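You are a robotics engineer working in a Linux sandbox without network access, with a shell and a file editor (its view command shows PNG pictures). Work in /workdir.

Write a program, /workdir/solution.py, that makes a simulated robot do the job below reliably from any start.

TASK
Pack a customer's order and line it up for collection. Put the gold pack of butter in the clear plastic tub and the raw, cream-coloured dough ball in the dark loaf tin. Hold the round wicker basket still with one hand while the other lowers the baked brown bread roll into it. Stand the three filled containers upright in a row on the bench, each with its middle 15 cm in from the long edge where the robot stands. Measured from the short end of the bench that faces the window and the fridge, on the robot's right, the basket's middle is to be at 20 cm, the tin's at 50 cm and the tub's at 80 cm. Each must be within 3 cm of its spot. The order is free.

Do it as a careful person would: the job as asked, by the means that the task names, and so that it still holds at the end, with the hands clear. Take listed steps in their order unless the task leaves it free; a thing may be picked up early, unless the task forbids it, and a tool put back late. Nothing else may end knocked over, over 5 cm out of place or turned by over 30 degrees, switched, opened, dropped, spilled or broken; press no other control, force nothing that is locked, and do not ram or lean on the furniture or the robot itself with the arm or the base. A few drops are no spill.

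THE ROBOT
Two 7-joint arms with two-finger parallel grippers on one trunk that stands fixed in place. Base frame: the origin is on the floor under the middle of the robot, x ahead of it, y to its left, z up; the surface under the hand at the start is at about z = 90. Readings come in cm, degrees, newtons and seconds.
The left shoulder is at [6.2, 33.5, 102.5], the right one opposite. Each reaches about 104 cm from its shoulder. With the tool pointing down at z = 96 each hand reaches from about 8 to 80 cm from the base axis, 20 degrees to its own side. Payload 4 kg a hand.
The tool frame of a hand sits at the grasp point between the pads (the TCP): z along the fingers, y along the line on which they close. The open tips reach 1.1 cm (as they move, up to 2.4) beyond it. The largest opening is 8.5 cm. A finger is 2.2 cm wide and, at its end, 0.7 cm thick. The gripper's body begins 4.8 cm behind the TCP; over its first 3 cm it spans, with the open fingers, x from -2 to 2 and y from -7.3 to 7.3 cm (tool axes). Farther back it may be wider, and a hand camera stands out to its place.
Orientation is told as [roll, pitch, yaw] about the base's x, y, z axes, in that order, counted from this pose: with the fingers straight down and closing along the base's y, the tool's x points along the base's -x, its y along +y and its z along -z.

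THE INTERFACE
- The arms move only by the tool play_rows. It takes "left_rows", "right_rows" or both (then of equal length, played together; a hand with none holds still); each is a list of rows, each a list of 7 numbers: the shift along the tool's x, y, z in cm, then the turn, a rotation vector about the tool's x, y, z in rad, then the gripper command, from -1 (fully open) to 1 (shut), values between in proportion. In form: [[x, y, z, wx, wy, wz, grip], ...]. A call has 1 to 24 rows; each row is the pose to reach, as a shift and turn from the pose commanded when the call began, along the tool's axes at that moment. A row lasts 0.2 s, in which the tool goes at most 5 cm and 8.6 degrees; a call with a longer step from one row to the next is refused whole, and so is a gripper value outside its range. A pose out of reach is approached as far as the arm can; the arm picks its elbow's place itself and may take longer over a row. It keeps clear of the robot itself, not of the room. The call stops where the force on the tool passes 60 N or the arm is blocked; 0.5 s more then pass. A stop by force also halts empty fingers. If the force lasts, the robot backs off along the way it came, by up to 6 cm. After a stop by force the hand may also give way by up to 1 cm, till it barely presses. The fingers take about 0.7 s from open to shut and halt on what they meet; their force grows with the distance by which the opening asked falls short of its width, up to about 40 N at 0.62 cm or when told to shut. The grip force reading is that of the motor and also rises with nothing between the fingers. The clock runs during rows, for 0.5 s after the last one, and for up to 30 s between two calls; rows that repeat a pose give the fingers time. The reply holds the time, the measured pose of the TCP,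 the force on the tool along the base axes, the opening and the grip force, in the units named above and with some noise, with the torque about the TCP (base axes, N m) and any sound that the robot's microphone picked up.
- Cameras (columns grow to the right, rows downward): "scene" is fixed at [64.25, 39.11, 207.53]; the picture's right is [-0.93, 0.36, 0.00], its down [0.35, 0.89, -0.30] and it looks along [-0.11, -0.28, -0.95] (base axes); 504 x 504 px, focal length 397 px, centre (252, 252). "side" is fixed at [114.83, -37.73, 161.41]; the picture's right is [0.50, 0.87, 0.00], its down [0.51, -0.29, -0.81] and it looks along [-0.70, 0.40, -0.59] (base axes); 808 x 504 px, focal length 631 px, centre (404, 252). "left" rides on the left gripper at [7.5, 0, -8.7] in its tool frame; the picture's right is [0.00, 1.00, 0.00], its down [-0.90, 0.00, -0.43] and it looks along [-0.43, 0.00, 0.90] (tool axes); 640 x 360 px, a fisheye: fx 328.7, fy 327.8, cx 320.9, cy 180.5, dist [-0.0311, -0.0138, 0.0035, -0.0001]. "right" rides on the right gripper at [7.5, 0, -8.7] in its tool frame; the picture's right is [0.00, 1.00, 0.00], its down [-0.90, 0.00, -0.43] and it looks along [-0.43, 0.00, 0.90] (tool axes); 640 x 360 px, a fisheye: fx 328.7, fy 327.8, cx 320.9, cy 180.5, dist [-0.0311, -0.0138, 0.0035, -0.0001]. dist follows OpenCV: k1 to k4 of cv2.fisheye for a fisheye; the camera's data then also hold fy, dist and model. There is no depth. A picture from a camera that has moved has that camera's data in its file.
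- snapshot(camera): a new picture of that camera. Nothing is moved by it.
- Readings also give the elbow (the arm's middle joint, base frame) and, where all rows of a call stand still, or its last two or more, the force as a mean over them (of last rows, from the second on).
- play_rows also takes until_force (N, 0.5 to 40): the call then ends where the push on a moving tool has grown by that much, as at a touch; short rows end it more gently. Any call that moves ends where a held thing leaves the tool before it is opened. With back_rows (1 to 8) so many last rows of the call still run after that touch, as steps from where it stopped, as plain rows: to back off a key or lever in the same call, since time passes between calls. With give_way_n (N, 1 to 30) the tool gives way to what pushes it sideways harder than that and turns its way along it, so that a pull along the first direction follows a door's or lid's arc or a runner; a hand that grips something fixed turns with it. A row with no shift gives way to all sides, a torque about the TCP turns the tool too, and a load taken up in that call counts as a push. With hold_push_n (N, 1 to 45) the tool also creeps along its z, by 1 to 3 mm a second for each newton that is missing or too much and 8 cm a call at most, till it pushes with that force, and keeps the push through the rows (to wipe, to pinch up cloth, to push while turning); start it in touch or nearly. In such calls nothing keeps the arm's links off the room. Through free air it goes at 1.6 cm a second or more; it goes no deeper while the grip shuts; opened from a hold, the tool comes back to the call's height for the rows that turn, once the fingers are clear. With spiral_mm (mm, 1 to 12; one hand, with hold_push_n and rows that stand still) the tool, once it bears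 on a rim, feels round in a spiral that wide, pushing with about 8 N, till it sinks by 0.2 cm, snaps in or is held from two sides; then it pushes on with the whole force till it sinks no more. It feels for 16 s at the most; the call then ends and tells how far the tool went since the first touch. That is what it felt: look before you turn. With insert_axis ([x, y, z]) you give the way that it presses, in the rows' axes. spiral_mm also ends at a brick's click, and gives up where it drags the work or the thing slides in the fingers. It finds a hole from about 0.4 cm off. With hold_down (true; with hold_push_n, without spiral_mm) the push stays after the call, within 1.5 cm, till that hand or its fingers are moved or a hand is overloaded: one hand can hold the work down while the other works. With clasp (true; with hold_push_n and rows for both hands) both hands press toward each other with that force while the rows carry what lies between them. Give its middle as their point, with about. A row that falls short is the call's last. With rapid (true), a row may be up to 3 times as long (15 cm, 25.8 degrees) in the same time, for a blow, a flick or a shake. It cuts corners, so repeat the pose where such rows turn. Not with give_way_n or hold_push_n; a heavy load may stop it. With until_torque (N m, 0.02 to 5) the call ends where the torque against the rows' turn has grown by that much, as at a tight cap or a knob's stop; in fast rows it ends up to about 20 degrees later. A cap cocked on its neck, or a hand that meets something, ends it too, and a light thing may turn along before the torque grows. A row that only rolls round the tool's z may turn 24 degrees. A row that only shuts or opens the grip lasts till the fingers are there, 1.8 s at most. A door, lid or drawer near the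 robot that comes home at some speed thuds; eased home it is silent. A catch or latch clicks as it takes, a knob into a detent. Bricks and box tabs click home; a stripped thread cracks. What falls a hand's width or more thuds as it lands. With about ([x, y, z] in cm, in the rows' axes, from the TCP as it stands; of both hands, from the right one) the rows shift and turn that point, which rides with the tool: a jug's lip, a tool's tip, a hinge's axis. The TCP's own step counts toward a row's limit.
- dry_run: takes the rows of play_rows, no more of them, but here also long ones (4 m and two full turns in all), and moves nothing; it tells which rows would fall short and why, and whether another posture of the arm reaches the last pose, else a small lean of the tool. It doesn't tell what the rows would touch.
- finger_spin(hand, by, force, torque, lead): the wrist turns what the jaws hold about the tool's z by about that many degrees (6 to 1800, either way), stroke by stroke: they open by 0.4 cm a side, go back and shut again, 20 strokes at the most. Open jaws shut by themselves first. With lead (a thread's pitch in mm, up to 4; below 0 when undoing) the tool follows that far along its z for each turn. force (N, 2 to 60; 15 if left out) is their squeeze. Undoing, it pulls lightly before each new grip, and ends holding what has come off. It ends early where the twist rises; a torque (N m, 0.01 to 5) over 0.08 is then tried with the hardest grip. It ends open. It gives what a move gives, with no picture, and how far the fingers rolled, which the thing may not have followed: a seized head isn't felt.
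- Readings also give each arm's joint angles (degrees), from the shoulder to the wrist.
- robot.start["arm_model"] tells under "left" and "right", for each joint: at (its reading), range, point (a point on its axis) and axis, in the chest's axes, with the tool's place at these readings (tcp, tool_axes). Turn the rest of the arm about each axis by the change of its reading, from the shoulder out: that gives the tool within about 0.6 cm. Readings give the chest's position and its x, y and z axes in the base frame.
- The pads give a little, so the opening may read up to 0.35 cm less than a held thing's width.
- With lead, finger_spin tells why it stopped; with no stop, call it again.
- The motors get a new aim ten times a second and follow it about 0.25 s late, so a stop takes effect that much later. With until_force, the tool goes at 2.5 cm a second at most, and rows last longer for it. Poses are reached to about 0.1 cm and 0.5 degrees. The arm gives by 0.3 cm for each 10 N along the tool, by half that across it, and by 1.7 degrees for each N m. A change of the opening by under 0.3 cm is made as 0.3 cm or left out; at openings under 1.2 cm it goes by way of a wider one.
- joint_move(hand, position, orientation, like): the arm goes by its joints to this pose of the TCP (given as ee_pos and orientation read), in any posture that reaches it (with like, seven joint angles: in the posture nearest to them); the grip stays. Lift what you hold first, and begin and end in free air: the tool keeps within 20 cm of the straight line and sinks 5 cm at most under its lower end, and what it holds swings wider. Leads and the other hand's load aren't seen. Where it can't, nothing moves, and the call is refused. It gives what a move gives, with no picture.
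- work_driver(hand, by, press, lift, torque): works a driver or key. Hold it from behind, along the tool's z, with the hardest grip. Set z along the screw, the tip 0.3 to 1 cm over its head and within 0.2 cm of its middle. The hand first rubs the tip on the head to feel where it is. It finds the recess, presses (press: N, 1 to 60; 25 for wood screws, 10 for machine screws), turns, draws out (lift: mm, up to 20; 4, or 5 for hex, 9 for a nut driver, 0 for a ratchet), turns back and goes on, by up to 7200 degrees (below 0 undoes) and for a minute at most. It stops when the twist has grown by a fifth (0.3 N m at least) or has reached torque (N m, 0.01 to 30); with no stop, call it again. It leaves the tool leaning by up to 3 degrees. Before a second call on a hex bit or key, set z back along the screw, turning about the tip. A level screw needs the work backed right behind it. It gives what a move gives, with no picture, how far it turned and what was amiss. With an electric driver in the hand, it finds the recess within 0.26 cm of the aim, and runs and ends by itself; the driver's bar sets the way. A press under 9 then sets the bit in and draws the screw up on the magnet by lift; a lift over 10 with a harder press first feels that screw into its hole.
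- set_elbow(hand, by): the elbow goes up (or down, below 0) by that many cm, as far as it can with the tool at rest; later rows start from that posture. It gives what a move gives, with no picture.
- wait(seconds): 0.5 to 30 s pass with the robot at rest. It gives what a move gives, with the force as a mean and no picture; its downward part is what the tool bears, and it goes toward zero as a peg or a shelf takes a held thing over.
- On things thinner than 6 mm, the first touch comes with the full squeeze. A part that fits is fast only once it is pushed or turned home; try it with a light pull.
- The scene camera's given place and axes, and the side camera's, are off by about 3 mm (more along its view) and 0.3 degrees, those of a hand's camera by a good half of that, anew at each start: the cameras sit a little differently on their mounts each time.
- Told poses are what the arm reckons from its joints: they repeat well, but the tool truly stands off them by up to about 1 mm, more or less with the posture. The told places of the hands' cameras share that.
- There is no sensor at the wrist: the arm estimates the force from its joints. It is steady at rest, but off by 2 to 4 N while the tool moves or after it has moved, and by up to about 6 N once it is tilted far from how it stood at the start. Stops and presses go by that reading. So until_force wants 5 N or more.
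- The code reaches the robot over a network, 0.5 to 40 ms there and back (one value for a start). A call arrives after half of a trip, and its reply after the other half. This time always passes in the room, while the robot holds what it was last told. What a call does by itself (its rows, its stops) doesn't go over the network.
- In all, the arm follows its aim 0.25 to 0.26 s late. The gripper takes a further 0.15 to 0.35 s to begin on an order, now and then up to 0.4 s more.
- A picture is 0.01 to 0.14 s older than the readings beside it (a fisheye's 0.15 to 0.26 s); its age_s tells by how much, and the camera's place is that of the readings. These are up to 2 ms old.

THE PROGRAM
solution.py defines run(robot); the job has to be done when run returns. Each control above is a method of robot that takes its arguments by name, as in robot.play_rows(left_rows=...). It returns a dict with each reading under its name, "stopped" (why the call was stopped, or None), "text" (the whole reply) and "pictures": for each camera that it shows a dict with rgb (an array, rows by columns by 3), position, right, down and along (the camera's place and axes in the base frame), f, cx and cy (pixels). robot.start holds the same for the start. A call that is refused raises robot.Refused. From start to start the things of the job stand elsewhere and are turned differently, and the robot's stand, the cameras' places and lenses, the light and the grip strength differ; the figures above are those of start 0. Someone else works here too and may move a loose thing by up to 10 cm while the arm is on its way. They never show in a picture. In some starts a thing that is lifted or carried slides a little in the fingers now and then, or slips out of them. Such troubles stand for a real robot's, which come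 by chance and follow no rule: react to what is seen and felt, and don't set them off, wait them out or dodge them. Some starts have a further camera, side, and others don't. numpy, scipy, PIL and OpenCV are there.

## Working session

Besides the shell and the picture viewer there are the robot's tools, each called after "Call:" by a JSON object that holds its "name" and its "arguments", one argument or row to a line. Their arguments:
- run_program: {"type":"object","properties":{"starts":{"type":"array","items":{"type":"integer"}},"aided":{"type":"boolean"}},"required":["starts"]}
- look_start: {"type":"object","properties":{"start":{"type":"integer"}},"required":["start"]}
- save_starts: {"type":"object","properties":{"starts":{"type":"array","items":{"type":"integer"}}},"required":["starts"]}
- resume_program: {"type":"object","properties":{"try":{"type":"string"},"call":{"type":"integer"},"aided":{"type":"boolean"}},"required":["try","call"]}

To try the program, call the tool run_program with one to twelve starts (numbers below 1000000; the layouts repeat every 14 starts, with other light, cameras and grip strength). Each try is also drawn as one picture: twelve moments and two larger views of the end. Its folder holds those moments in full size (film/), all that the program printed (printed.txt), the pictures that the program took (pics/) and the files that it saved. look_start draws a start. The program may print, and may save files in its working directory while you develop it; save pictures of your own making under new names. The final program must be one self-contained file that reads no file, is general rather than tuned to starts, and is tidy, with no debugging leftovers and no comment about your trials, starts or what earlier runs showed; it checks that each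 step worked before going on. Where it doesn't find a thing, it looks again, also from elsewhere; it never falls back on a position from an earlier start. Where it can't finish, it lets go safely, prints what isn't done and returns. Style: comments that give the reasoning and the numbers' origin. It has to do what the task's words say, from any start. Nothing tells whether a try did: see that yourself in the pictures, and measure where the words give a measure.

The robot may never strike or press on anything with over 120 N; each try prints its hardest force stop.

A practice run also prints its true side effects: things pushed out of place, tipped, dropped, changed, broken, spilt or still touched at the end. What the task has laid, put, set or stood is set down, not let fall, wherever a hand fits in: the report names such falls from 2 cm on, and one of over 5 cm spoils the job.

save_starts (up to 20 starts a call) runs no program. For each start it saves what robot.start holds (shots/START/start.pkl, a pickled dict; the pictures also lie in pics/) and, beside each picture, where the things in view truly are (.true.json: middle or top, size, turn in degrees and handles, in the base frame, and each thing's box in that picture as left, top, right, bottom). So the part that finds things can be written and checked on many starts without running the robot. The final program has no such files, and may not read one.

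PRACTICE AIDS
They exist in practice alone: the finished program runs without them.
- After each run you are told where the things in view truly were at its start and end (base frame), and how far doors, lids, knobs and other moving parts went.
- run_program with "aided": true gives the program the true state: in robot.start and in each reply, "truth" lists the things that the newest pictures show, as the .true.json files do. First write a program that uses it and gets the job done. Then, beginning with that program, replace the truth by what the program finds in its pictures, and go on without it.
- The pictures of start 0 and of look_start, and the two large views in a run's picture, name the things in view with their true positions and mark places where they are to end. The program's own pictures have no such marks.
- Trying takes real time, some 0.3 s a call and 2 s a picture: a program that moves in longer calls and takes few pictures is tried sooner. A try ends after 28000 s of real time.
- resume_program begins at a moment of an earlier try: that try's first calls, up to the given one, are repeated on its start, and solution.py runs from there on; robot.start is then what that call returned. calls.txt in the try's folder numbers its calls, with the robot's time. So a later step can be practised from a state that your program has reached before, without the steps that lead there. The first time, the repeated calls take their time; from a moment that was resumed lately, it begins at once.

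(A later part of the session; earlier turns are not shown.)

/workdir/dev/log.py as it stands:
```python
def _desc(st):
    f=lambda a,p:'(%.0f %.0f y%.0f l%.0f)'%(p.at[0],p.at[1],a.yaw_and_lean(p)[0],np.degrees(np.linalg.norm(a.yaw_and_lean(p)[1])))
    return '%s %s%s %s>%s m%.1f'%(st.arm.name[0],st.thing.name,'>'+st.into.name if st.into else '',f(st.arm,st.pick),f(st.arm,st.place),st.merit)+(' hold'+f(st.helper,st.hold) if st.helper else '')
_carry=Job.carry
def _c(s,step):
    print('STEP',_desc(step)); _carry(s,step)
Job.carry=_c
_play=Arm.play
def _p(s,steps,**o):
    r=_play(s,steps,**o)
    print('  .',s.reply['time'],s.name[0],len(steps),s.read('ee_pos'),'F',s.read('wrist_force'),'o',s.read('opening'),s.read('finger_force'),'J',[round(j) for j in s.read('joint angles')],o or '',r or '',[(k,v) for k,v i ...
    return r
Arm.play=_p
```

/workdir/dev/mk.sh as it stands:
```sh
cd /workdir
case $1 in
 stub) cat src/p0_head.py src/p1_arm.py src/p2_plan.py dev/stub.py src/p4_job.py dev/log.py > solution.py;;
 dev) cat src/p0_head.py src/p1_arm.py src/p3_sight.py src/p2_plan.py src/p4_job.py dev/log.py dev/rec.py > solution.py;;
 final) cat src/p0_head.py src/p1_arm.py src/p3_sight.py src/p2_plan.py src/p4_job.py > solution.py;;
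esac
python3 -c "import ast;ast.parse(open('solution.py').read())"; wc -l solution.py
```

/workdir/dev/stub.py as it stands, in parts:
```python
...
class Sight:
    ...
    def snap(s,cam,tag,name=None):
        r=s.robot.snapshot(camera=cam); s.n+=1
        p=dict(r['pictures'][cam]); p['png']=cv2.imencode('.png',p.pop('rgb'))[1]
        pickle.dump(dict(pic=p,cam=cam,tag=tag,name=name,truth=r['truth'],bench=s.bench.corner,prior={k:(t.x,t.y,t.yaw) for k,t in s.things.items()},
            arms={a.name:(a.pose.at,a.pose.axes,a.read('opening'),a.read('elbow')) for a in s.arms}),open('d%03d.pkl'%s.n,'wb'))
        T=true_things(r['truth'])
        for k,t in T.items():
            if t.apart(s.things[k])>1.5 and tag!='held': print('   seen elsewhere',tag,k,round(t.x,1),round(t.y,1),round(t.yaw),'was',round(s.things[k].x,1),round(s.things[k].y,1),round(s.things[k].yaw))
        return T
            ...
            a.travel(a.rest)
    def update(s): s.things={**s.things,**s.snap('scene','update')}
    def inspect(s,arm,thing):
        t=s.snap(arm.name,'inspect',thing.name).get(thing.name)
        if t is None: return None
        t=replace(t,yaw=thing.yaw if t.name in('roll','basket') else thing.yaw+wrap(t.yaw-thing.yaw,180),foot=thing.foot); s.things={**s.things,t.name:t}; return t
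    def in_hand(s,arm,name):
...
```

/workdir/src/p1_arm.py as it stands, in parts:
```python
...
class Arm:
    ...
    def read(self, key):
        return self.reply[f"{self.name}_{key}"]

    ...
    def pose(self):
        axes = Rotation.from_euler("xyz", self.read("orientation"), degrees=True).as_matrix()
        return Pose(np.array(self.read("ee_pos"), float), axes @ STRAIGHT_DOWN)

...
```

View /workdir/runs/009_start1/film.png

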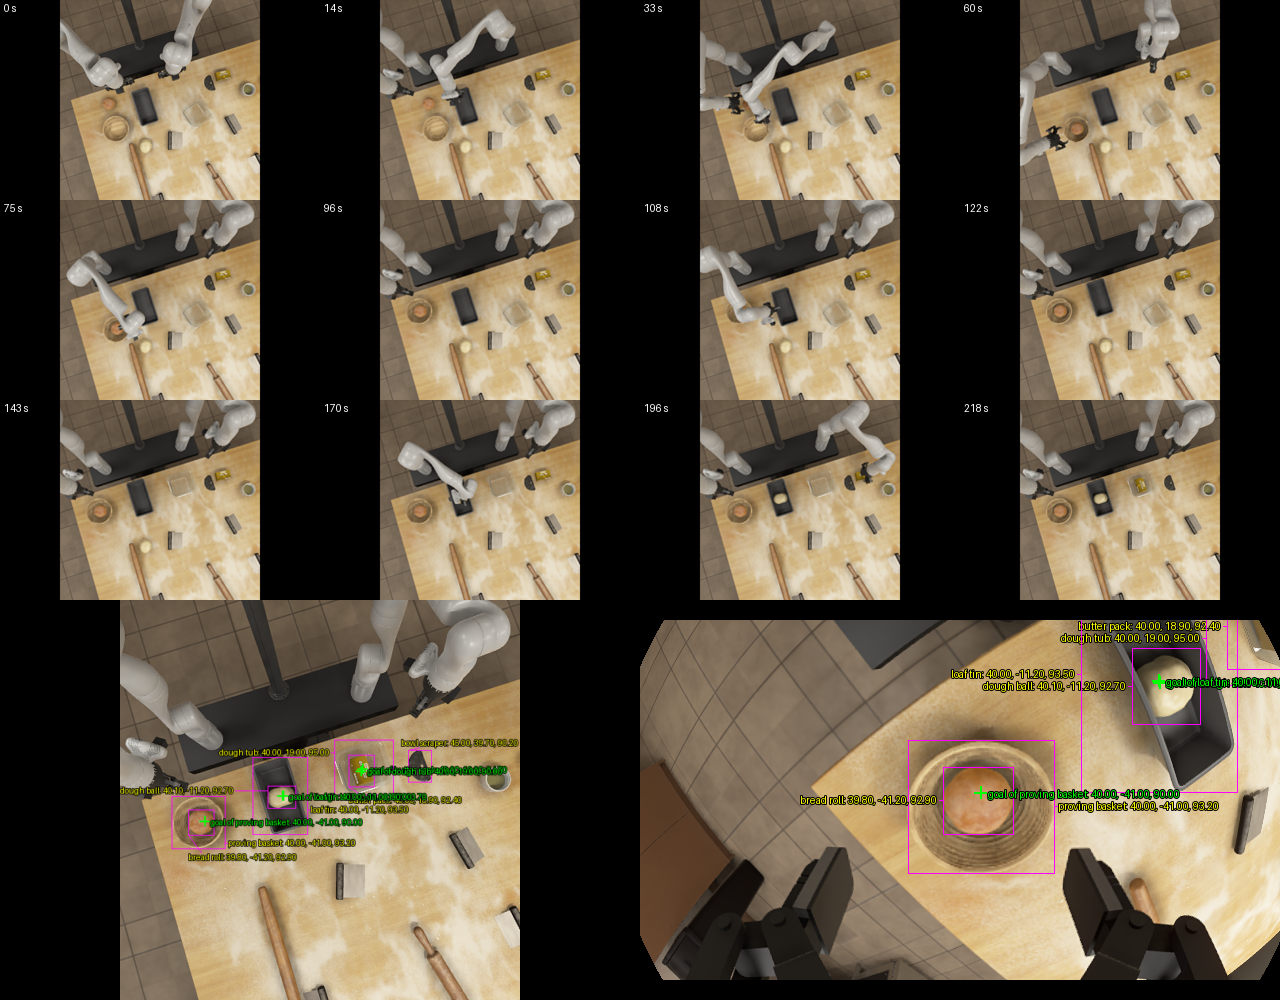

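```bash
cd /workdir && ls runs/009_start1 | head -80 | tr '\n' ' '; grep -v '^  \.' runs/009_start1/printed.txt; du -sh runs/009_start1; df -h . | tail -1
```

```text
calls.txt d001.pkl d002.pkl d003.pkl d004.pkl d005.pkl d006.pkl d007.pkl d008.pkl d009.pkl d010.pkl d011.pkl d012.pkl d013.pkl d014.pkl d015.pkl d016.pkl d017.pkl d018.pkl d019.pkl d020.pkl d021.pkl d022.pkl d023.pkl d024.pkl d025.pkl d026.pkl d027.pkl d028.pkl d029.pkl d030.pkl d031.pkl d032.pkl d033.pkl d034.pkl d035.pkl d036.pkl d037.pkl d038.pkl film film.png pics printed.txt solution.py STEP r roll>basket (37 -34 y-285 l24)>(55 -34 y-260 l24) m9.0 hold(52 -26 y205 l33)
STEP r basket (55 -25 y-176 l15)>(39 -33 y-176 l15) m6.9
STEP r tin (47 -16 y-180 l22)>(40 -17 y-180 l22) m8.4
STEP l tub (56 20 y106 l8)>(33 19 y90 l8) m8.4
STEP r dough>tin (73 -18 y-204 l16)>(40 -11 y-270 l16) m6.6
   seen elsewhere inspect dough 40.1 -11.3 -121 was 73.2 -17.9 -9
STEP l butter>tub (43 51 y264 l0)>(40 19 y180 l0) m6.8
   seen elsewhere inspect butter 40.2 19.0 0 was 42.6 50.6 84
30M	runs/009_start1
/dev/vda        252G  1.8G   80G   3% /
```

Call:
{"name": "run_program", "arguments": {
  "starts": [7,8,9,12,13,2],
  "aided": true
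}}

```text
start 7: the program ran to its end; ended at 239 s after 140 calls; force stops 0; side effects: none; picture: runs/010_start7/film.png
truly, at the start (base frame, cm): butter pack middle [55.4, 11.1, 92.0], turned 161.0 degrees; dough tub middle [72.0, 17.0, 95.0], turned 180.0 degrees; bench top top [101.0, 43.0, 90.0], turned 180.0 degrees; dough ball middle [83.2, -17.9, 92.1]; loaf tin middle [57.9, -13.4, 93.5], turned 180.0 degrees; proving basket middle [67.4, -44.3, 93.2], turned 22.0 degrees; bread roll middle [41.3, -28.2, 92.3]
truly, at the end (base frame, cm): butter pack middle [50.2, 18.9, 92.4], turned 90.0 degrees; dough tub middle [50.1, 18.9, 95.0], turned -180.0 degrees; bench top top [101.0, 43.0, 90.0], turned 180.0 degrees; dough ball middle [49.8, -11.1, 92.6]; loaf tin middle [49.9, -11.1, 93.5], turned -180.0 degrees; proving basket middle [50.2, -41.6, 93.2], turned 17.0 degrees; bread roll middle [49.5, -41.1, 92.9]; bowl scraper middle [55.0, 39.7, 90.2], turned 180.0 degrees
 96, -24, 45, 15]   
  . 191.0 l 8 [55.46, 11.12, 105.46] F [-0.1, 1.2, -2.2] o 6.2 15.0 J [51, 23, 40, 83, -18, 64, 9]   
  . 193.9 l 11 [68.56, 23.08, 105.31] F [0.3, 0.5, -1.7] o 6.2 15.1 J [6, 49, 18, 33, -30, 100, 91]   
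   seen elsewhere inspect butter 68.6 23.1 90 was 55.4 11.1 161
  . 194.7 l 1 [68.47, 23.09, 105.44] F [0.5, 0.7, -1.7] o 6.2 14.9 J [6, 48, 18, 34, -30, 100, 91]   
  . 199.6 l 13 [68.44, 23.12, 94.37] F [-0.2, 0.2, -1.2] o 6.2 15.0 J [9, 49, 19, 53, -31, 82, 99] {'until_force': 8.0}  
  . 201.5 l 6 [68.47, 23.1, 94.33] F [-0.6, 0.6, 0.5] o 6.89 0.1 J [9, 49, 19, 53, -31, 82, 99]   
  . 203.5 l 7 [68.53, 26.41, 105.98] F [0.7, -0.4, 0.6] o 6.89 0.1 J [3, 49, 18, 32, -30, 102, 93]   
  . 204.2 l 1 [68.45, 26.69, 107.05] F [0.1, -0.5, 0.6] o 6.89 0.1 J [2, 49, 18, 29, -30, 104, 93]   
  . 207.5 l 13 [29.96, 37.07, 121.4] F [-0.3, -0.4, 1.3] o 8.51 0.0 J [8, -9, 14, 84, 2, 105, 152]   
STEP l tub (61 23 y270 l8)>(42 19 y270 l8) m8.4
  . 212.9 l 24 [49.74, 27.54, 115.3] F [0.8, -0.9, 0.5] o 4.05 0.0 J [17, 13, 14, 72, -3, 90, -20]   
  . 215.6 l 11 [58.79, 23.0, 112.29] F [0.7, -0.4, 0.4] o 4.05 0.0 J [25, 26, 25, 60, -10, 88, -93]   
  . 217.0 l 4 [59.66, 23.07, 105.49] F [-0.6, -0.4, 0.9] o 4.05 0.1 J [26, 28, 24, 71, -11, 76, -92]   
  . 220.0 l 7 [60.59, 23.19, 99.48] F [-0.3, -0.1, 1.6] o 4.05 0.0 J [25, 31, 24, 77, -12, 67, -91] {'until_force': 8.0}  
  . 222.3 l 6 [60.58, 23.18, 99.49] F [-2.4, 0.1, 2.6] o 1.67 42.1 J [25, 31, 24, 77, -12, 67, -91]   
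  . 223.2 l 2 [60.53, 23.1, 101.04] F [-2.7, -1.8, 0.7] o 1.72 15.2 J [25, 30, 24, 75, -12, 69, -92]   
  . 225.3 l 8 [42.06, 18.93, 100.92] F [-1.0, -0.4, 1.7] o 1.72 41.7 J [44, 8, 22, 106, 0, 59, -111]   
  . 226.5 l 2 [42.03, 18.93, 100.68] F [-1.2, 0.0, 1.2] o 1.72 41.1 J [44, 8, 22, 107, 0, 58, -112] {'until_force': 8.0} stopped in row 2 (left hand): the force on the tool changed by as much as was asked; the commanded pose now lies on the row's line, as far along as the tool got 
  . 228.6 l 6 [42.04, 18.93, 100.68] F [0.1, -0.4, 1.2] o 4.0 0.1 J [43, 8, 22, 106, 0, 59, -111]   
  . 229.7 l 3 [41.3, 18.98, 105.99] F [-0.6, 0.4, 0.0] o 4.0 0.2 J [44, 5, 22, 100, 2, 68, -113]   
  . 230.7 l 2 [40.28, 18.93, 112.36] F [-0.3, -0.4, 0.6] o 4.0 0.0 J [45, 2, 21, 91, 3, 80, -114]   
  . 236.0 l 24 [33.23, 31.4, 118.6] F [0.3, 0.3, 1.7] o 8.51 0.0 J [49, -10, 36, 88, 6, 98, 59]   
  . 238.8 l 11 [29.97, 36.89, 121.46] F [-0.5, -1.1, 0.8] o 8.51 0.1 J [67, -19, 48, 84, 15, 108, 129]

start 8: the program ran to its end; ended at 218 s after 127 calls; force stops 0; side effects: none; picture: runs/010_start8/film.png
truly, at the start (base frame, cm): butter pack middle [64.1, 34.6, 92.0], turned 179.0 degrees; dough tub middle [62.0, 22.0, 95.0], turned 180.0 degrees; bench top top [91.0, 48.0, 90.0], turned 180.0 degrees; dough ball middle [73.2, -12.9, 92.1]; loaf tin middle [44.7, 0.8, 93.5], turned 180.0 degrees; proving basket middle [55.2, -18.0, 93.2], turned -165.0 degrees; bread roll middle [37.0, -24.6, 92.3]; bowl scraper middle [45.0, 44.7, 90.2], turned 180.0 degrees; ramekin middle [58.0, 69.0, 92.3], turned 180.0 degrees; kitchen scale tare button middle [53.9, 84.5, 91.9], slid to -0.0 (shut 0.0, open 0.2)
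truly, at the end (base frame, cm): butter pack middle [39.8, 24.0, 92.4], turned 90.0 degrees; dough tub middle [39.9, 24.0, 95.0], turned 180.0 degrees; bench top top [91.0, 48.0, 90.0], turned 180.0 degrees; dough ball middle [40.2, -6.0, 92.7]; loaf tin middle [40.0, -6.0, 93.5], turned 180.0 degrees; proving basket middle [40.3, -35.5, 93.2], turned -162.0 degrees; bread roll middle [40.6, -35.8, 92.9]; bowl scraper middle [45.0, 44.7, 90.2], turned 180.0 degrees
truly, parts that move: kitchen scale tare button slides from 0 (shut) to 2 (open) mm: -0 at the start, -0 to -0 on the way, -0 at the end
0}  
  . 170.0 r 6 [72.99, -12.81, 92.67] F [-1.0, -0.6, 0.0] o 6.16 4.5 J [14, 54, -23, 49, 33, 71, 121]   
  . 172.0 r 6 [72.99, -12.83, 101.16] F [0.8, -0.4, -0.4] o 6.08 2.6 J [15, 52, -24, 36, 31, 84, 127]   
  . 175.3 r 14 [39.93, -5.84, 101.06] F [-0.8, -0.1, -3.7] o 6.08 2.1 J [38, 28, -14, 80, 17, 86, 36]   
   seen elsewhere inspect dough 40.1 -6.1 -120 was 73.2 -12.9 -9
  . 176.1 r 1 [39.96, -5.74, 101.17] F [0.0, 0.4, -1.8] o 6.08 1.1 J [38, 28, -14, 79, 17, 87, 37]   
  . 179.6 r 9 [40.05, -5.78, 93.67] F [0.4, 0.6, -0.8] o 6.08 2.1 J [38, 32, -13, 87, 18, 75, 33] {'until_force': 6.0}  
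  . 181.7 r 6 [40.05, -5.78, 93.67] F [0.4, -0.1, 0.5] o 8.5 0.1 J [38, 32, -13, 87, 18, 75, 33]   
  . 183.6 r 7 [40.03, -2.26, 106.03] F [0.5, 0.6, 0.5] o 8.5 0.1 J [41, 30, -14, 66, 16, 98, 36]   
  . 184.5 r 1 [40.1, -2.15, 106.02] F [-0.6, -0.3, 0.4] o 8.5 0.0 J [41, 30, -14, 66, 16, 97, 36]   
  . 187.6 r 12 [29.84, -36.98, 121.5] F [-0.9, 0.5, 0.6] o 8.5 0.0 J [2, -9, 9, 83, 1, 105, 152]   
STEP l butter>tub (64 35 y179 l0)>(40 24 y90 l0) m6.5
  . 189.9 l 8 [39.99, 23.97, 107.59] F [0.0, -0.2, -0.2] o 8.53 0.0 J [67, 8, 60, 96, -7, 80, 84]   
  . 193.0 l 13 [64.16, 34.54, 106.9] F [-0.3, -2.0, 1.4] o 7.81 0.1 J [20, 48, 67, 46, -45, 105, 24]   
  . 194.4 l 4 [64.03, 34.63, 99.99] F [-0.8, -0.3, 0.1] o 7.81 0.0 J [25, 50, 68, 59, -45, 94, 29]   
  . 197.4 l 7 [64.13, 34.58, 93.85] F [-1.3, -0.1, -0.4] o 7.81 0.0 J [26, 54, 66, 66, -48, 87, 32] {'until_force': 8.0}  
  . 199.9 l 6 [64.12, 34.58, 93.87] F [-2.3, -0.4, 0.2] o 6.19 16.9 J [26, 54, 66, 66, -48, 87, 32]   
  . 202.0 l 8 [64.16, 34.58, 105.39] F [0.2, -1.2, -3.7] o 6.19 17.1 J [22, 49, 69, 50, -46, 103, 26]   
  . 205.2 l 13 [39.88, 24.0, 105.4] F [0.3, 0.3, -1.4] o 6.19 18.1 J [69, 10, 64, 100, -9, 77, 87]   
   seen elsewhere inspect butter 39.8 24.0 90 was 64.1 34.6 179
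  . 205.9 l 1 [39.93, 24.0, 105.41] F [1.3, -1.0, -1.8] o 6.19 17.3 J [70, 9, 64, 100, -8, 76, 86]   
  . 210.9 l 13 [39.87, 23.94, 94.36] F [0.4, -2.3, -1.0] o 6.19 17.3 J [61, 18, 59, 114, -18, 58, 97] {'until_force': 8.0}  
  . 213.0 l 6 [39.86, 23.95, 94.33] F [0.8, -2.6, 1.4] o 6.88 0.0 J [61, 19, 59, 114, -19, 58, 97]   
  . 214.7 l 6 [39.88, 23.96, 106.08] F [-1.4, -0.7, -0.8] o 6.88 0.0 J [69, 9, 63, 99, -8, 77, 86]   
  . 215.4 l 1 [39.86, 23.96, 107.5] F [0.7, -0.1, 0.4] o 6.88 0.1 J [69, 8, 63, 96, -7, 80, 85]   
  . 217.8 l 8 [29.98, 37.03, 121.43] F [0.7, 0.0, -1.0] o 8.53 0.1 J [78, -24, 50, 84, 19, 110, 122]

start 9: the program ran to its end; ended at 226 s after 127 calls; force stops 0; side effects: none; picture: runs/010_start9/film.png
truly, at the start (base frame, cm): butter pack middle [63.5, 41.4, 92.0], turned 144.0 degrees; dough tub middle [67.2, 23.1, 95.0], turned -99.0 degrees; bench top top [96.0, 43.0, 90.0], turned 180.0 degrees; dough ball middle [78.2, -17.9, 92.1]; loaf tin middle [56.8, -7.2, 93.5], turned 180.0 degrees; proving basket middle [61.1, -28.1, 93.2], turned 90.0 degrees; bread roll middle [40.3, -32.3, 92.3]; bowl scraper middle [50.0, 39.7, 90.2], turned 180.0 degrees; ramekin middle [63.0, 64.0, 92.3], turned 180.0 degrees; kitchen scale tare button middle [58.9, 79.5, 91.9], slid to -0.0 (shut 0.0, open 0.2)
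truly, at the end (base frame, cm): butter pack middle [45.1, 18.9, 92.4], turned -180.0 degrees; dough tub middle [45.0, 18.9, 95.0], turned -90.0 degrees; bench top top [96.0, 43.0, 90.0], turned 180.0 degrees; dough ball middle [45.2, -11.2, 92.6]; loaf tin middle [45.1, -11.2, 93.5], turned 180.0 degrees; proving basket middle [44.9, -40.8, 93.2], turned 91.0 degrees; bread roll middle [45.3, -40.7, 92.9]; bowl scraper middle [50.0, 39.7, 90.2], turned 180.0 degrees
truly, parts that move: kitchen scale tare button slides from 0 (shut) to 2 (open) mm: -0 at the start, -0 to -0 on the way, -0 at the end
4 r 6 [77.87, -17.72, 101.16] F [1.7, 0.5, -3.6] o 6.07 1.5 J [12, 52, -21, 39, 35, 76, -52]   
  . 171.8 r 14 [45.1, -10.82, 101.04] F [1.8, 0.3, -3.0] o 6.05 1.8 J [36, 32, -9, 75, 22, 91, -138]   
   seen elsewhere inspect dough 45.2 -11.2 -120 was 78.2 -17.9 -9
  . 172.6 r 1 [45.11, -10.85, 101.15] F [2.4, -0.5, -3.3] o 6.05 1.6 J [36, 32, -10, 74, 22, 92, -138]   
  . 176.1 r 9 [45.08, -10.8, 93.82] F [0.7, 0.8, -2.4] o 6.05 1.6 J [36, 36, -10, 82, 23, 81, -142] {'until_force': 6.0}  
  . 178.2 r 6 [45.08, -10.8, 93.82] F [0.6, 0.5, -1.1] o 8.52 0.1 J [36, 36, -10, 82, 23, 81, -142]   
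  . 180.1 r 7 [45.02, -5.46, 105.97] F [1.9, -0.3, -2.3] o 8.52 0.1 J [42, 36, -9, 58, 21, 104, -138]   
  . 180.9 r 1 [45.15, -5.34, 106.01] F [2.7, 0.2, -1.5] o 8.52 0.0 J [40, 37, -11, 57, 22, 105, -138]   
  . 186.3 r 24 [35.22, -25.85, 116.01] F [1.8, 1.2, -1.8] o 8.52 0.1 J [-7, 1, -29, 85, 8, 97, 42]   
  . 189.4 r 13 [30.07, -36.93, 121.59] F [1.9, 0.0, -1.1] o 8.52 0.0 J [-18, -8, -7, 82, -1, 106, 156]   
STEP l butter>tub (64 41 y144 l0)>(45 19 y180 l0) m6.6
  . 194.2 l 21 [45.03, 18.94, 107.45] F [-0.8, -1.3, -0.2] o 8.52 0.2 J [25, 14, 7, 84, -2, 82, -18]   
  . 196.8 l 9 [63.52, 41.41, 106.97] F [0.4, -1.7, -0.4] o 7.85 0.0 J [-6, 39, 5, 45, -4, 95, 46]   
  . 198.1 l 4 [63.55, 41.28, 99.93] F [0.5, -1.5, 0.1] o 7.85 0.1 J [-5, 40, 7, 58, -4, 83, 47]   
  . 201.3 l 7 [63.5, 41.48, 93.9] F [0.0, -0.6, 0.7] o 7.85 0.1 J [-6, 42, 6, 65, -4, 73, 48] {'until_force': 8.0}  
  . 203.4 l 6 [63.48, 41.45, 93.93] F [-0.3, -1.0, 0.5] o 6.19 18.4 J [-5, 42, 6, 65, -4, 73, 48]   
  . 206.3 l 8 [63.54, 41.39, 105.43] F [0.2, -0.6, -2.1] o 6.19 18.0 J [-6, 39, 6, 48, -4, 93, 47]   
  . 209.3 l 12 [45.04, 18.81, 105.39] F [1.1, -1.3, -2.5] o 6.19 18.7 J [25, 15, 7, 88, -2, 78, -18]   
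   seen elsewhere inspect butter 45.1 18.8 180 was 63.5 41.4 144
  . 210.1 l 1 [45.0, 18.91, 105.42] F [-0.3, -1.4, -2.6] o 6.19 18.0 J [25, 15, 7, 88, -2, 78, -18]   
  . 215.1 l 13 [45.05, 18.84, 94.36] F [0.5, -1.1, -1.7] o 6.19 18.0 J [26, 21, 9, 101, -4, 58, -16] {'until_force': 8.0}  
  . 217.2 l 6 [45.05, 18.84, 94.36] F [0.8, -1.1, -0.1] o 6.89 0.0 J [26, 21, 9, 101, -4, 58, -16]   
  . 219.7 l 6 [44.95, 18.93, 105.89] F [1.1, -1.9, -0.1] o 6.89 0.1 J [26, 15, 9, 87, -2, 79, -18]   
  . 220.4 l 1 [45.01, 18.89, 107.65] F [0.8, -1.3, -0.7] o 6.89 0.1 J [26, 14, 9, 85, -2, 81, -17]   
  . 225.4 l 21 [30.04, 36.98, 121.54] F [0.2, -0.9, 0.3] o 8.52 0.1 J [13, -9, 18, 83, 3, 106, 150]

start 12: the program ran to its end; ended at 220 s after 127 calls; force stops 0; side effects: none; picture: runs/010_start12/film.png
truly, at the start (base frame, cm): butter pack middle [33.4, 25.2, 92.0], turned -99.0 degrees; dough tub middle [62.0, 27.0, 95.0], turned 180.0 degrees; dough ball middle [73.2, -7.9, 92.1]; loaf tin middle [46.2, 4.3, 93.5], turned 180.0 degrees; proving basket middle [55.2, -28.8, 93.2], turned 86.0 degrees; bread roll middle [49.5, -8.8, 92.3]
truly, at the end (base frame, cm): butter pack middle [40.0, 28.9, 92.4], turned -90.0 degrees; dough tub middle [40.0, 28.9, 95.0], turned 180.0 degrees; bench top top [91.0, 53.0, 90.0], turned 180.0 degrees; dough ball middle [40.1, -0.9, 92.7]; loaf tin middle [40.0, -0.9, 93.5], turned 180.0 degrees; proving basket middle [39.6, -31.3, 93.2], turned 88.0 degrees; bread roll middle [39.5, -31.2, 92.9]; bowl scraper middle [45.0, 49.7, 90.2], turned 180.0 degrees
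105.31] F [0.0, -0.3, -3.2] o 6.2 13.3 J [13, 37, 15, 54, -9, 91, 89]   
   seen elsewhere inspect butter 62.0 27.0 -90 was 33.4 25.2 -99
  . 175.7 l 1 [62.07, 27.02, 105.42] F [1.1, -0.4, -3.7] o 6.2 13.2 J [13, 36, 15, 54, -9, 90, 89]   
  . 180.7 l 13 [62.01, 26.95, 95.48] F [-0.8, 0.4, -1.4] o 6.2 13.0 J [14, 39, 15, 68, -10, 74, 91] {'until_force': 8.0} stopped in row 13 (left hand): the force on the tool changed by as much as was asked; the commanded pose now lies on the row's line, as far along as the tool got 
  . 182.8 l 6 [62.01, 26.95, 95.48] F [-0.6, 0.3, 0.6] o 6.86 0.1 J [14, 39, 15, 68, -10, 74, 91]   
  . 184.6 l 6 [61.91, 27.02, 105.98] F [0.7, 0.7, -0.1] o 6.86 0.0 J [12, 36, 14, 54, -8, 91, 89]   
  . 185.3 l 1 [61.97, 26.96, 107.64] F [-0.8, 0.5, 0.1] o 6.86 0.0 J [12, 36, 14, 50, -8, 94, 89]   
  . 188.1 l 11 [29.88, 37.1, 121.42] F [-0.2, 1.4, 1.0] o 8.51 0.1 J [3, -9, 10, 84, 2, 105, 152]   
STEP l tub (54 27 y270 l8)>(32 29 y270 l8) m8.4
  . 193.5 l 24 [45.36, 30.09, 115.19] F [-0.5, 0.1, -0.4] o 3.96 0.1 J [6, 7, 2, 80, 0, 88, -20]   
  . 196.2 l 11 [52.19, 27.0, 112.31] F [0.8, 0.6, -0.9] o 3.96 0.0 J [16, 15, 12, 76, -3, 82, -95]   
  . 197.6 l 4 [53.28, 27.05, 105.44] F [0.9, 1.1, 0.4] o 3.96 0.1 J [16, 18, 12, 85, -3, 70, -95]   
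  . 200.6 l 7 [54.0, 27.03, 99.51] F [0.0, 0.7, 0.1] o 3.96 0.1 J [16, 21, 12, 92, -4, 60, -94] {'until_force': 8.0}  
  . 202.9 l 6 [54.01, 27.04, 99.54] F [0.7, 1.3, 0.2] o 1.68 32.8 J [16, 21, 12, 92, -4, 60, -94]   
  . 203.7 l 1 [54.08, 26.95, 100.84] F [0.8, 1.1, -4.6] o 1.68 33.1 J [16, 20, 12, 89, -4, 64, -94]   
  . 206.0 l 9 [32.01, 29.01, 100.96] F [-0.6, 0.7, -2.5] o 1.68 32.8 J [19, -10, 8, 123, 3, 58, -103]   
  . 207.5 l 2 [32.01, 28.97, 99.62] F [0.2, 1.4, -3.2] o 1.68 32.5 J [19, -9, 8, 125, 3, 55, -103] {'until_force': 8.0} stopped in row 2 (left hand): the force on the tool changed by as much as was asked; the commanded pose now lies on the row's line, as far along as the tool got 
  . 209.6 l 6 [32.1, 28.94, 99.61] F [0.1, 0.7, -1.0] o 3.99 0.1 J [19, -9, 8, 125, 3, 56, -103]   
  . 211.1 l 4 [31.2, 29.0, 106.05] F [0.2, 1.6, -0.6] o 3.99 0.1 J [19, -13, 6, 116, 4, 70, -104]   
  . 212.1 l 2 [30.19, 28.96, 112.29] F [0.3, 1.2, -0.2] o 3.99 0.0 J [18, -16, 5, 106, 3, 82, -104]   
  . 217.6 l 24 [30.09, 34.47, 118.64] F [0.4, 0.5, 0.5] o 8.51 0.0 J [58, -19, 39, 92, 13, 100, 53]   
  . 220.3 l 11 [30.01, 36.97, 121.44] F [0.0, 0.9, 1.3] o 8.51 0.0 J [88, -29, 50, 84, 23, 114, 113]

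start 13: the program ran to its end; ended at 223 s after 127 calls; force stops 0; side effects: none; picture: runs/010_start13/film.png
truly, at the start (base frame, cm): butter pack middle [51.9, 28.0, 92.0], turned 113.0 degrees; dough tub middle [67.0, 22.0, 95.0], turned 180.0 degrees; dough ball middle [78.2, -12.9, 92.1]; loaf tin middle [57.1, -17.8, 93.5], turned 180.0 degrees; proving basket middle [60.0, -37.7, 93.2], turned 88.0 degrees; bread roll middle [38.4, -37.3, 92.3]
truly, at the end (base frame, cm): butter pack middle [44.8, 23.8, 92.4], turned 90.0 degrees; dough tub middle [44.9, 24.0, 95.0], turned 180.0 degrees; bench top top [96.0, 48.0, 90.0], turned 180.0 degrees; dough ball middle [44.9, -6.1, 92.7]; loaf tin middle [45.0, -6.1, 93.5], turned 180.0 degrees; proving basket middle [45.0, -36.2, 93.2], turned 85.0 degrees; bread roll middle [44.0, -35.2, 93.0]; bowl scraper middle [50.0, 44.7, 90.2], turned 180.0 degrees
9 9.3 J [3, 23, 9, 100, -23, 54, 86]   
  . 175.3 l 8 [51.82, 28.0, 105.43] F [-1.1, -0.4, -2.7] o 6.19 9.0 J [5, 17, 12, 88, -20, 72, 79]   
  . 177.4 l 7 [67.15, 21.97, 105.38] F [-0.4, 1.3, -2.6] o 6.19 9.3 J [4, 45, 5, 39, -20, 95, 88]   
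   seen elsewhere inspect butter 67.1 21.8 90 was 51.9 28.0 113
  . 178.1 l 1 [66.86, 22.05, 105.48] F [-0.3, 1.2, -2.3] o 6.19 8.6 J [4, 44, 5, 41, -20, 94, 88]   
  . 183.1 l 13 [66.99, 21.95, 94.36] F [-0.2, 1.5, -2.9] o 6.19 8.2 J [5, 46, 6, 58, -21, 77, 94] {'until_force': 8.0}  
  . 185.2 l 6 [67.0, 21.95, 94.36] F [0.2, 1.3, 0.2] o 6.8 0.2 J [5, 46, 6, 57, -21, 78, 94]   
  . 187.1 l 7 [67.03, 25.32, 106.0] F [-1.3, 0.5, -0.8] o 6.8 0.1 J [1, 45, 6, 38, -20, 97, 90]   
  . 187.9 l 1 [66.98, 25.62, 107.06] F [-0.9, 1.6, 0.1] o 6.77 0.1 J [0, 45, 5, 36, -20, 99, 90]   
  . 190.9 l 12 [29.9, 36.95, 121.45] F [-0.3, -0.3, -0.4] o 8.53 0.0 J [-5, -9, 4, 83, 1, 105, 153]   
STEP l tub (59 22 y270 l8)>(37 24 y270 l8) m8.4
  . 196.2 l 24 [48.74, 26.6, 115.22] F [-0.3, 1.2, 0.5] o 4.01 0.2 J [7, 12, -2, 73, 2, 89, -26]   
  . 199.1 l 11 [57.2, 21.93, 112.31] F [0.7, 0.9, 0.0] o 4.01 0.1 J [18, 24, 9, 63, -2, 86, -100]   
  . 200.4 l 4 [58.23, 22.04, 105.46] F [-1.1, 1.3, 2.7] o 4.01 0.0 J [18, 25, 9, 73, -3, 74, -100]   
  . 203.3 l 7 [59.04, 21.96, 99.45] F [-0.3, -0.4, 1.4] o 4.01 0.0 J [18, 28, 9, 79, -3, 65, -99] {'until_force': 8.0}  
  . 205.6 l 6 [59.06, 21.94, 99.57] F [-1.3, 0.7, 3.0] o 1.67 21.9 J [18, 28, 9, 79, -3, 65, -99]   
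  . 206.3 l 1 [59.04, 22.06, 100.8] F [-0.6, 0.0, -4.0] o 1.67 21.6 J [18, 28, 9, 78, -3, 67, -99]   
  . 208.6 l 9 [37.07, 23.98, 101.11] F [1.8, -0.6, -3.6] o 1.67 21.2 J [25, -1, 7, 115, 3, 58, -110]   
  . 210.2 l 3 [36.98, 23.95, 99.57] F [-0.9, 0.0, -2.4] o 1.67 22.0 J [25, 0, 7, 117, 3, 55, -110] {'until_force': 8.0} stopped in row 3 (left hand): the force on the tool changed by as much as was asked; the commanded pose now lies on the row's line, as far along as the tool got 
  . 212.3 l 6 [36.98, 23.95, 99.58] F [-0.9, 0.2, -0.1] o 4.05 0.1 J [25, 0, 7, 117, 3, 55, -110]   
  . 213.6 l 4 [36.09, 23.93, 106.0] F [0.6, -0.8, 0.6] o 4.01 0.1 J [25, -5, 6, 109, 4, 68, -111]   
  . 214.6 l 2 [35.27, 24.04, 112.37] F [-0.7, 0.1, 0.4] o 4.01 0.1 J [25, -7, 5, 99, 3, 80, -110]   
  . 219.9 l 24 [31.66, 32.83, 118.64] F [-1.0, 0.6, -0.5] o 8.53 0.1 J [42, -12, 31, 90, 7, 98, 60]   
  . 222.7 l 11 [30.09, 37.05, 121.53] F [-0.1, 1.0, -0.8] o 8.53 0.1 J [62, -18, 47, 84, 13, 108, 133]

start 2: the program ran to its end; ended at 210 s after 125 calls; force stops 0; side effects: none; picture: runs/010_start2/film.png
truly, at the start (base frame, cm): butter pack middle [53.2, 34.6, 92.0], turned -170.0 degrees; dough tub middle [65.3, 16.6, 95.0], turned 78.0 degrees; dough ball middle [83.2, -12.9, 92.1]; loaf tin middle [57.0, -2.0, 93.5], turned 180.0 degrees; proving basket middle [60.9, -30.7, 93.2], turned -166.0 degrees; bread roll middle [42.1, -31.1, 92.3]
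truly, at the end (base frame, cm): butter pack middle [49.6, 24.1, 92.4], turned -179.0 degrees; dough tub middle [49.6, 24.1, 95.0], turned 90.0 degrees; bench top top [101.0, 48.0, 90.0], turned 180.0 degrees; dough ball middle [49.9, -6.1, 92.6]; loaf tin middle [50.0, -6.2, 93.5], turned 180.0 degrees; proving basket middle [49.8, -35.9, 93.2], turned -164.0 degrees; bread roll middle [49.4, -35.9, 92.9]; bowl scraper middle [55.0, 44.7, 90.2], turned 180.0 degrees
 1.3] o 7.85 0.1 J [12, 18, 18, 95, -6, 60, -3]   
  . 166.9 l 7 [53.17, 34.59, 93.94] F [-0.3, 1.5, 1.5] o 7.85 0.0 J [12, 23, 19, 100, -9, 50, 0] {'until_force': 8.0}  
  . 169.2 l 6 [53.16, 34.59, 93.96] F [-1.2, 0.7, 0.4] o 6.19 16.5 J [13, 23, 20, 100, -9, 50, 0]   
  . 172.0 l 8 [53.16, 34.64, 105.25] F [-0.7, 0.8, -2.5] o 6.19 16.8 J [13, 17, 20, 86, -6, 70, -3]   
  . 175.1 l 9 [65.39, 16.71, 105.53] F [-0.6, 0.8, -1.9] o 6.19 16.3 J [20, 38, 12, 52, -7, 83, 0]   
   seen elsewhere inspect butter 65.4 16.7 168 was 53.2 34.6 -170
  . 176.0 l 1 [65.31, 16.64, 105.43] F [-0.1, -0.4, -2.3] o 6.19 16.7 J [20, 38, 12, 52, -7, 83, 1]   
  . 180.9 l 13 [65.27, 16.56, 94.38] F [-0.4, 0.4, -1.5] o 6.19 16.7 J [22, 40, 12, 68, -8, 65, 2] {'until_force': 8.0}  
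  . 183.5 l 6 [65.26, 16.57, 94.29] F [-0.1, 0.1, 0.3] o 6.88 0.1 J [22, 40, 12, 68, -8, 65, 2]   
  . 185.2 l 6 [63.61, 16.89, 105.97] F [0.0, 0.0, 0.0] o 6.88 0.1 J [22, 35, 13, 56, -7, 82, 0]   
  . 185.9 l 1 [63.52, 16.92, 107.47] F [-0.2, 0.6, -0.2] o 6.88 0.0 J [21, 35, 12, 54, -7, 84, 1]   
  . 190.7 l 21 [30.01, 37.07, 121.43] F [0.4, -0.2, -0.7] o 8.51 0.1 J [0, -9, 8, 83, 1, 105, 153]   
STEP l tub (58 18 y78 l8)>(43 24 y90 l8) m8.4
  . 193.2 l 10 [56.47, 18.45, 112.35] F [-1.0, 0.4, 0.2] o 4.03 0.1 J [17, 24, 2, 62, 0, 86, 86]   
  . 194.5 l 4 [57.42, 18.3, 105.4] F [-1.8, -0.3, 2.3] o 4.03 0.1 J [17, 25, 1, 73, 0, 74, 86]   
  . 197.4 l 7 [58.19, 18.1, 99.5] F [-0.7, 0.9, 2.4] o 4.03 0.0 J [16, 28, 0, 79, 0, 65, 86] {'until_force': 8.0}  
  . 199.7 l 6 [58.18, 18.09, 99.49] F [0.7, 1.4, 1.6] o 1.67 27.7 J [16, 28, 0, 79, 0, 64, 86]   
  . 200.8 l 2 [58.2, 18.08, 100.95] F [-0.3, 1.2, -6.3] o 1.67 27.8 J [16, 28, 0, 77, 0, 67, 86]   
  . 202.7 l 7 [42.8, 24.07, 101.06] F [1.8, 0.0, -3.7] o 1.67 28.1 J [16, 6, 1, 107, 2, 58, 74]   
  . 204.0 l 3 [42.72, 24.09, 100.24] F [-0.5, 0.4, -4.4] o 1.67 27.6 J [16, 7, 1, 108, 2, 57, 74] {'until_force': 8.0} stopped in row 3 (left hand): the force on the tool changed by as much as was asked; the commanded pose now lies on the row's line, as far along as the tool got 
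  . 206.1 l 6 [42.76, 24.08, 100.25] F [-1.1, 0.3, -0.7] o 4.0 0.1 J [16, 7, 1, 108, 2, 57, 74]   
  . 207.2 l 3 [41.87, 24.02, 106.0] F [0.1, 0.4, -1.9] o 4.0 0.0 J [16, 3, 1, 101, 2, 68, 74]   
  . 208.1 l 2 [40.95, 24.0, 112.42] F [0.0, 0.8, -1.1] o 4.0 0.1 J [17, 1, 0, 92, 3, 80, 73]   
  . 210.4 l 9 [30.02, 37.01, 121.54] F [0.4, 0.5, 1.2] o 8.48 0.0 J [11, -9, 16, 83, 2, 106, 151]
```

```bash
cd /workdir; for r in runs/010_*; do echo == $r; grep -v '^  \.' $r/printed.txt | grep -v 'seen elsewhere inspect \(dough\|butter\)'; done
```

```text
== runs/010_start12
STEP l roll>basket (50 -9 y270 l24)>(55 -28 y280 l32) m7.4 hold(49 -35 y-224 l15)
STEP r basket (57 -37 y-166 l15)>(42 -39 y-166 l15) m6.8
STEP l tin (46 10 y180 l22)>(40 5 y180 l22) m8.4
STEP l dough>tin (73 -8 y156 l24)>(40 -1 y90 l24) m6.2
STEP l butter>tub (33 25 y81 l0)>(62 27 y90 l0) m7.1
STEP l tub (54 27 y270 l8)>(32 29 y270 l8) m8.4
== runs/010_start13
STEP l roll>basket (38 -37 y105 l32)>(60 -37 y120 l40) m5.9 hold(57 -45 y-202 l15)
STEP r basket (62 -46 y-348 l21)>(47 -44 y-348 l21) m7.6
STEP r tin (57 -24 y-180 l22)>(45 -12 y-180 l22) m8.4
STEP r dough>tin (78 -13 y-204 l24)>(45 -6 y-90 l24) m5.8
STEP l butter>tub (52 28 y113 l16)>(67 22 y90 l16) m4.7
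STEP l tub (59 22 y270 l8)>(37 24 y270 l8) m8.4
== runs/010_start2
STEP r roll>basket (42 -31 y-300 l24)>(61 -31 y-280 l24) m9.1 hold(60 -22 y188 l33)
STEP r basket (60 -22 y-173 l15)>(49 -28 y-173 l15) m6.7
STEP r tin (57 -8 y-180 l22)>(50 -12 y-180 l22) m8.4
STEP r dough>tin (83 -13 y-189 l24)>(50 -7 y-90 l24) m5.1
STEP l butter>tub (53 35 y190 l8)>(65 17 y168 l8) m6.6
STEP l tub (58 18 y78 l8)>(43 24 y90 l8) m8.4
== runs/010_start7
STEP r basket (59 -45 y-88 l15)>(42 -41 y-88 l15) m8.4
STEP l roll>basket (41 -28 y-45 l32)>(50 -41 y-40 l40) m6.4 hold(51 -50 y-352 l15)
STEP r tin (58 -19 y-180 l22)>(50 -17 y-180 l22) m8.4
STEP r dough>tin (83 -18 y-189 l24)>(50 -11 y-90 l24) m5.7
STEP l tub (64 17 y90 l8)>(61 23 y90 l8) m8.4
STEP l butter>tub (55 11 y161 l16)>(68 23 y90 l16) m3.9
STEP l tub (61 23 y270 l8)>(42 19 y270 l8) m8.4
== runs/010_start8
STEP r roll>basket (37 -25 y-285 l24)>(55 -18 y-260 l24) m9.4 hold(60 -11 y147 l21)
STEP r basket (49 -12 y-136 l15)>(34 -30 y-136 l15) m7.0
STEP l tin (45 7 y180 l22)>(40 0 y180 l22) m8.4
STEP l tub (54 22 y270 l8)>(32 24 y270 l8) m8.4
STEP r dough>tin (73 -13 y-24 l16)>(40 -6 y-90 l16) m6.3
STEP l butter>tub (64 35 y179 l0)>(40 24 y90 l0) m6.5
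== runs/010_start9
STEP r roll>basket (40 -32 y-285 l24)>(61 -28 y-260 l24) m9.0 hold(54 -24 y56 l33)
STEP r basket (53 -30 y-81 l15)>(37 -42 y-81 l15) m7.0
STEP r tin (57 -13 y-180 l22)>(45 -17 y-180 l22) m8.4
STEP l tub (60 24 y81 l8)>(38 19 y90 l8) m8.4
STEP r dough>tin (78 -18 y-204 l24)>(45 -11 y-270 l24) m6.4
STEP l butter>tub (64 41 y144 l0)>(45 19 y180 l0) m6.6
```

View /workdir/runs/010_start7/film.png

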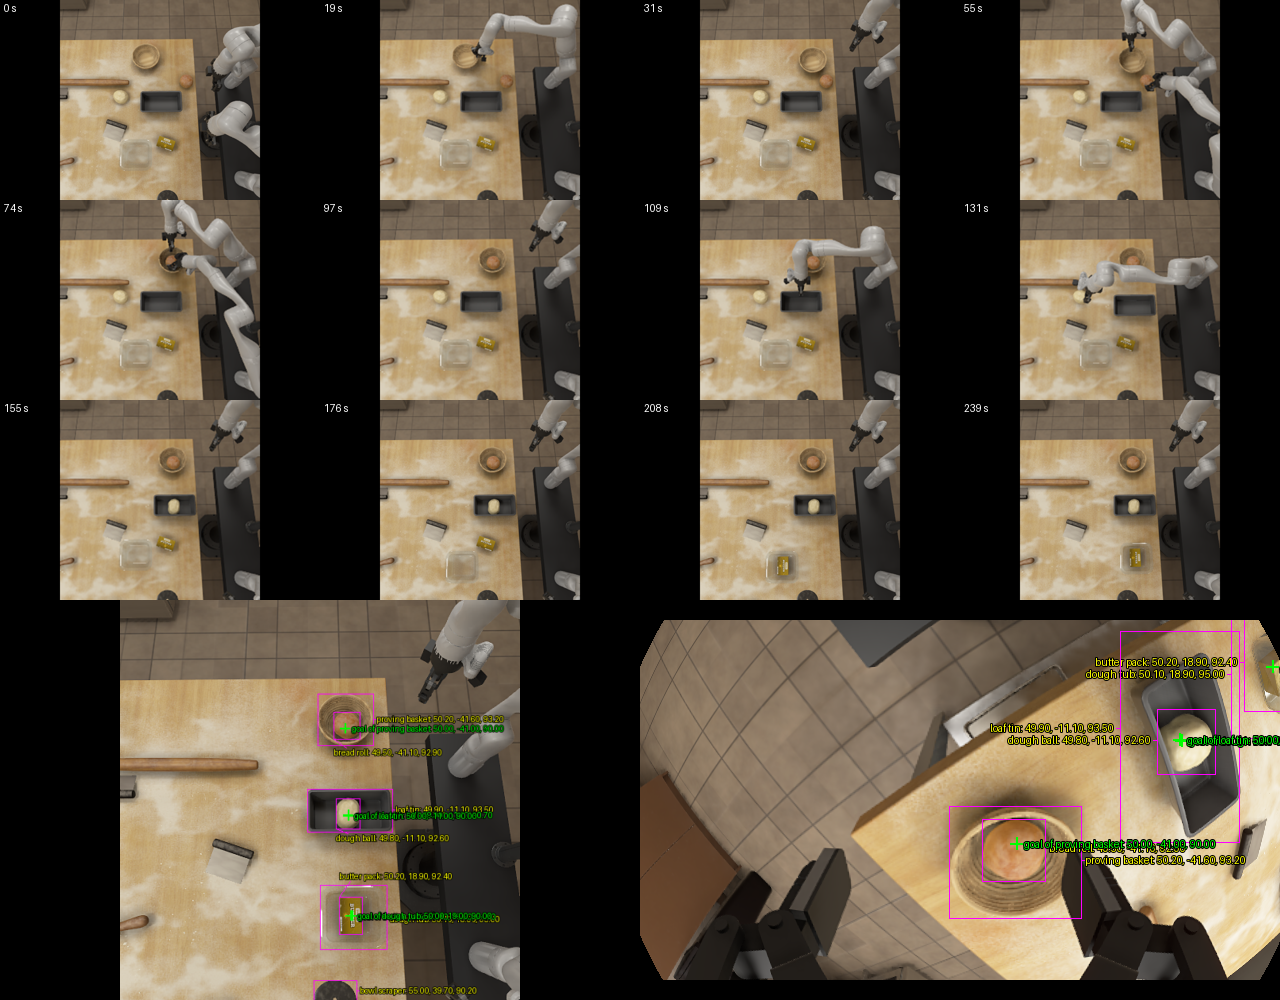

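```bash
cd /workdir && python3 - <<'E'
s=open('dev/log.py').read()
s=s.replace("def _desc(st):","_LOG=open('log.txt','w',buffering=1)\n_print=print\ndef print(*a,**k):\n    _print(*a,**k); _print(*a,file=_LOG)\ndef note(*a): _print(*a,file=_LOG)\ndef _desc(st):")
s=s.replace("print('STEP'","note('STEP'").replace("print('  .'","note('  .'")
open('dev/log.py','w').write(s)
s=open('dev/stub.py').read()
s=s.replace("def update(s): s.things={**s.things,**s.snap('scene','update')}","""def update(s):
        s.u=getattr(s,'u',0)+1
        if s.u in (1,3,5,7):
            for c in ('left','right')+(('side',) if 'side' in s.robot.start['pictures'] else ()): s.snap(c,'rest')
        s.things={**s.things,**s.snap('scene','update')}""")
s=s.replace("and tag!='held':","and tag!='held' and all(np.hypot(t.x-a.pose.at[0],t.y-a.pose.at[1])>3 for a in s.arms):")
open('dev/stub.py','w').write(s)
E
sh dev/mk.sh stub
```

```text
893 solution.py
```

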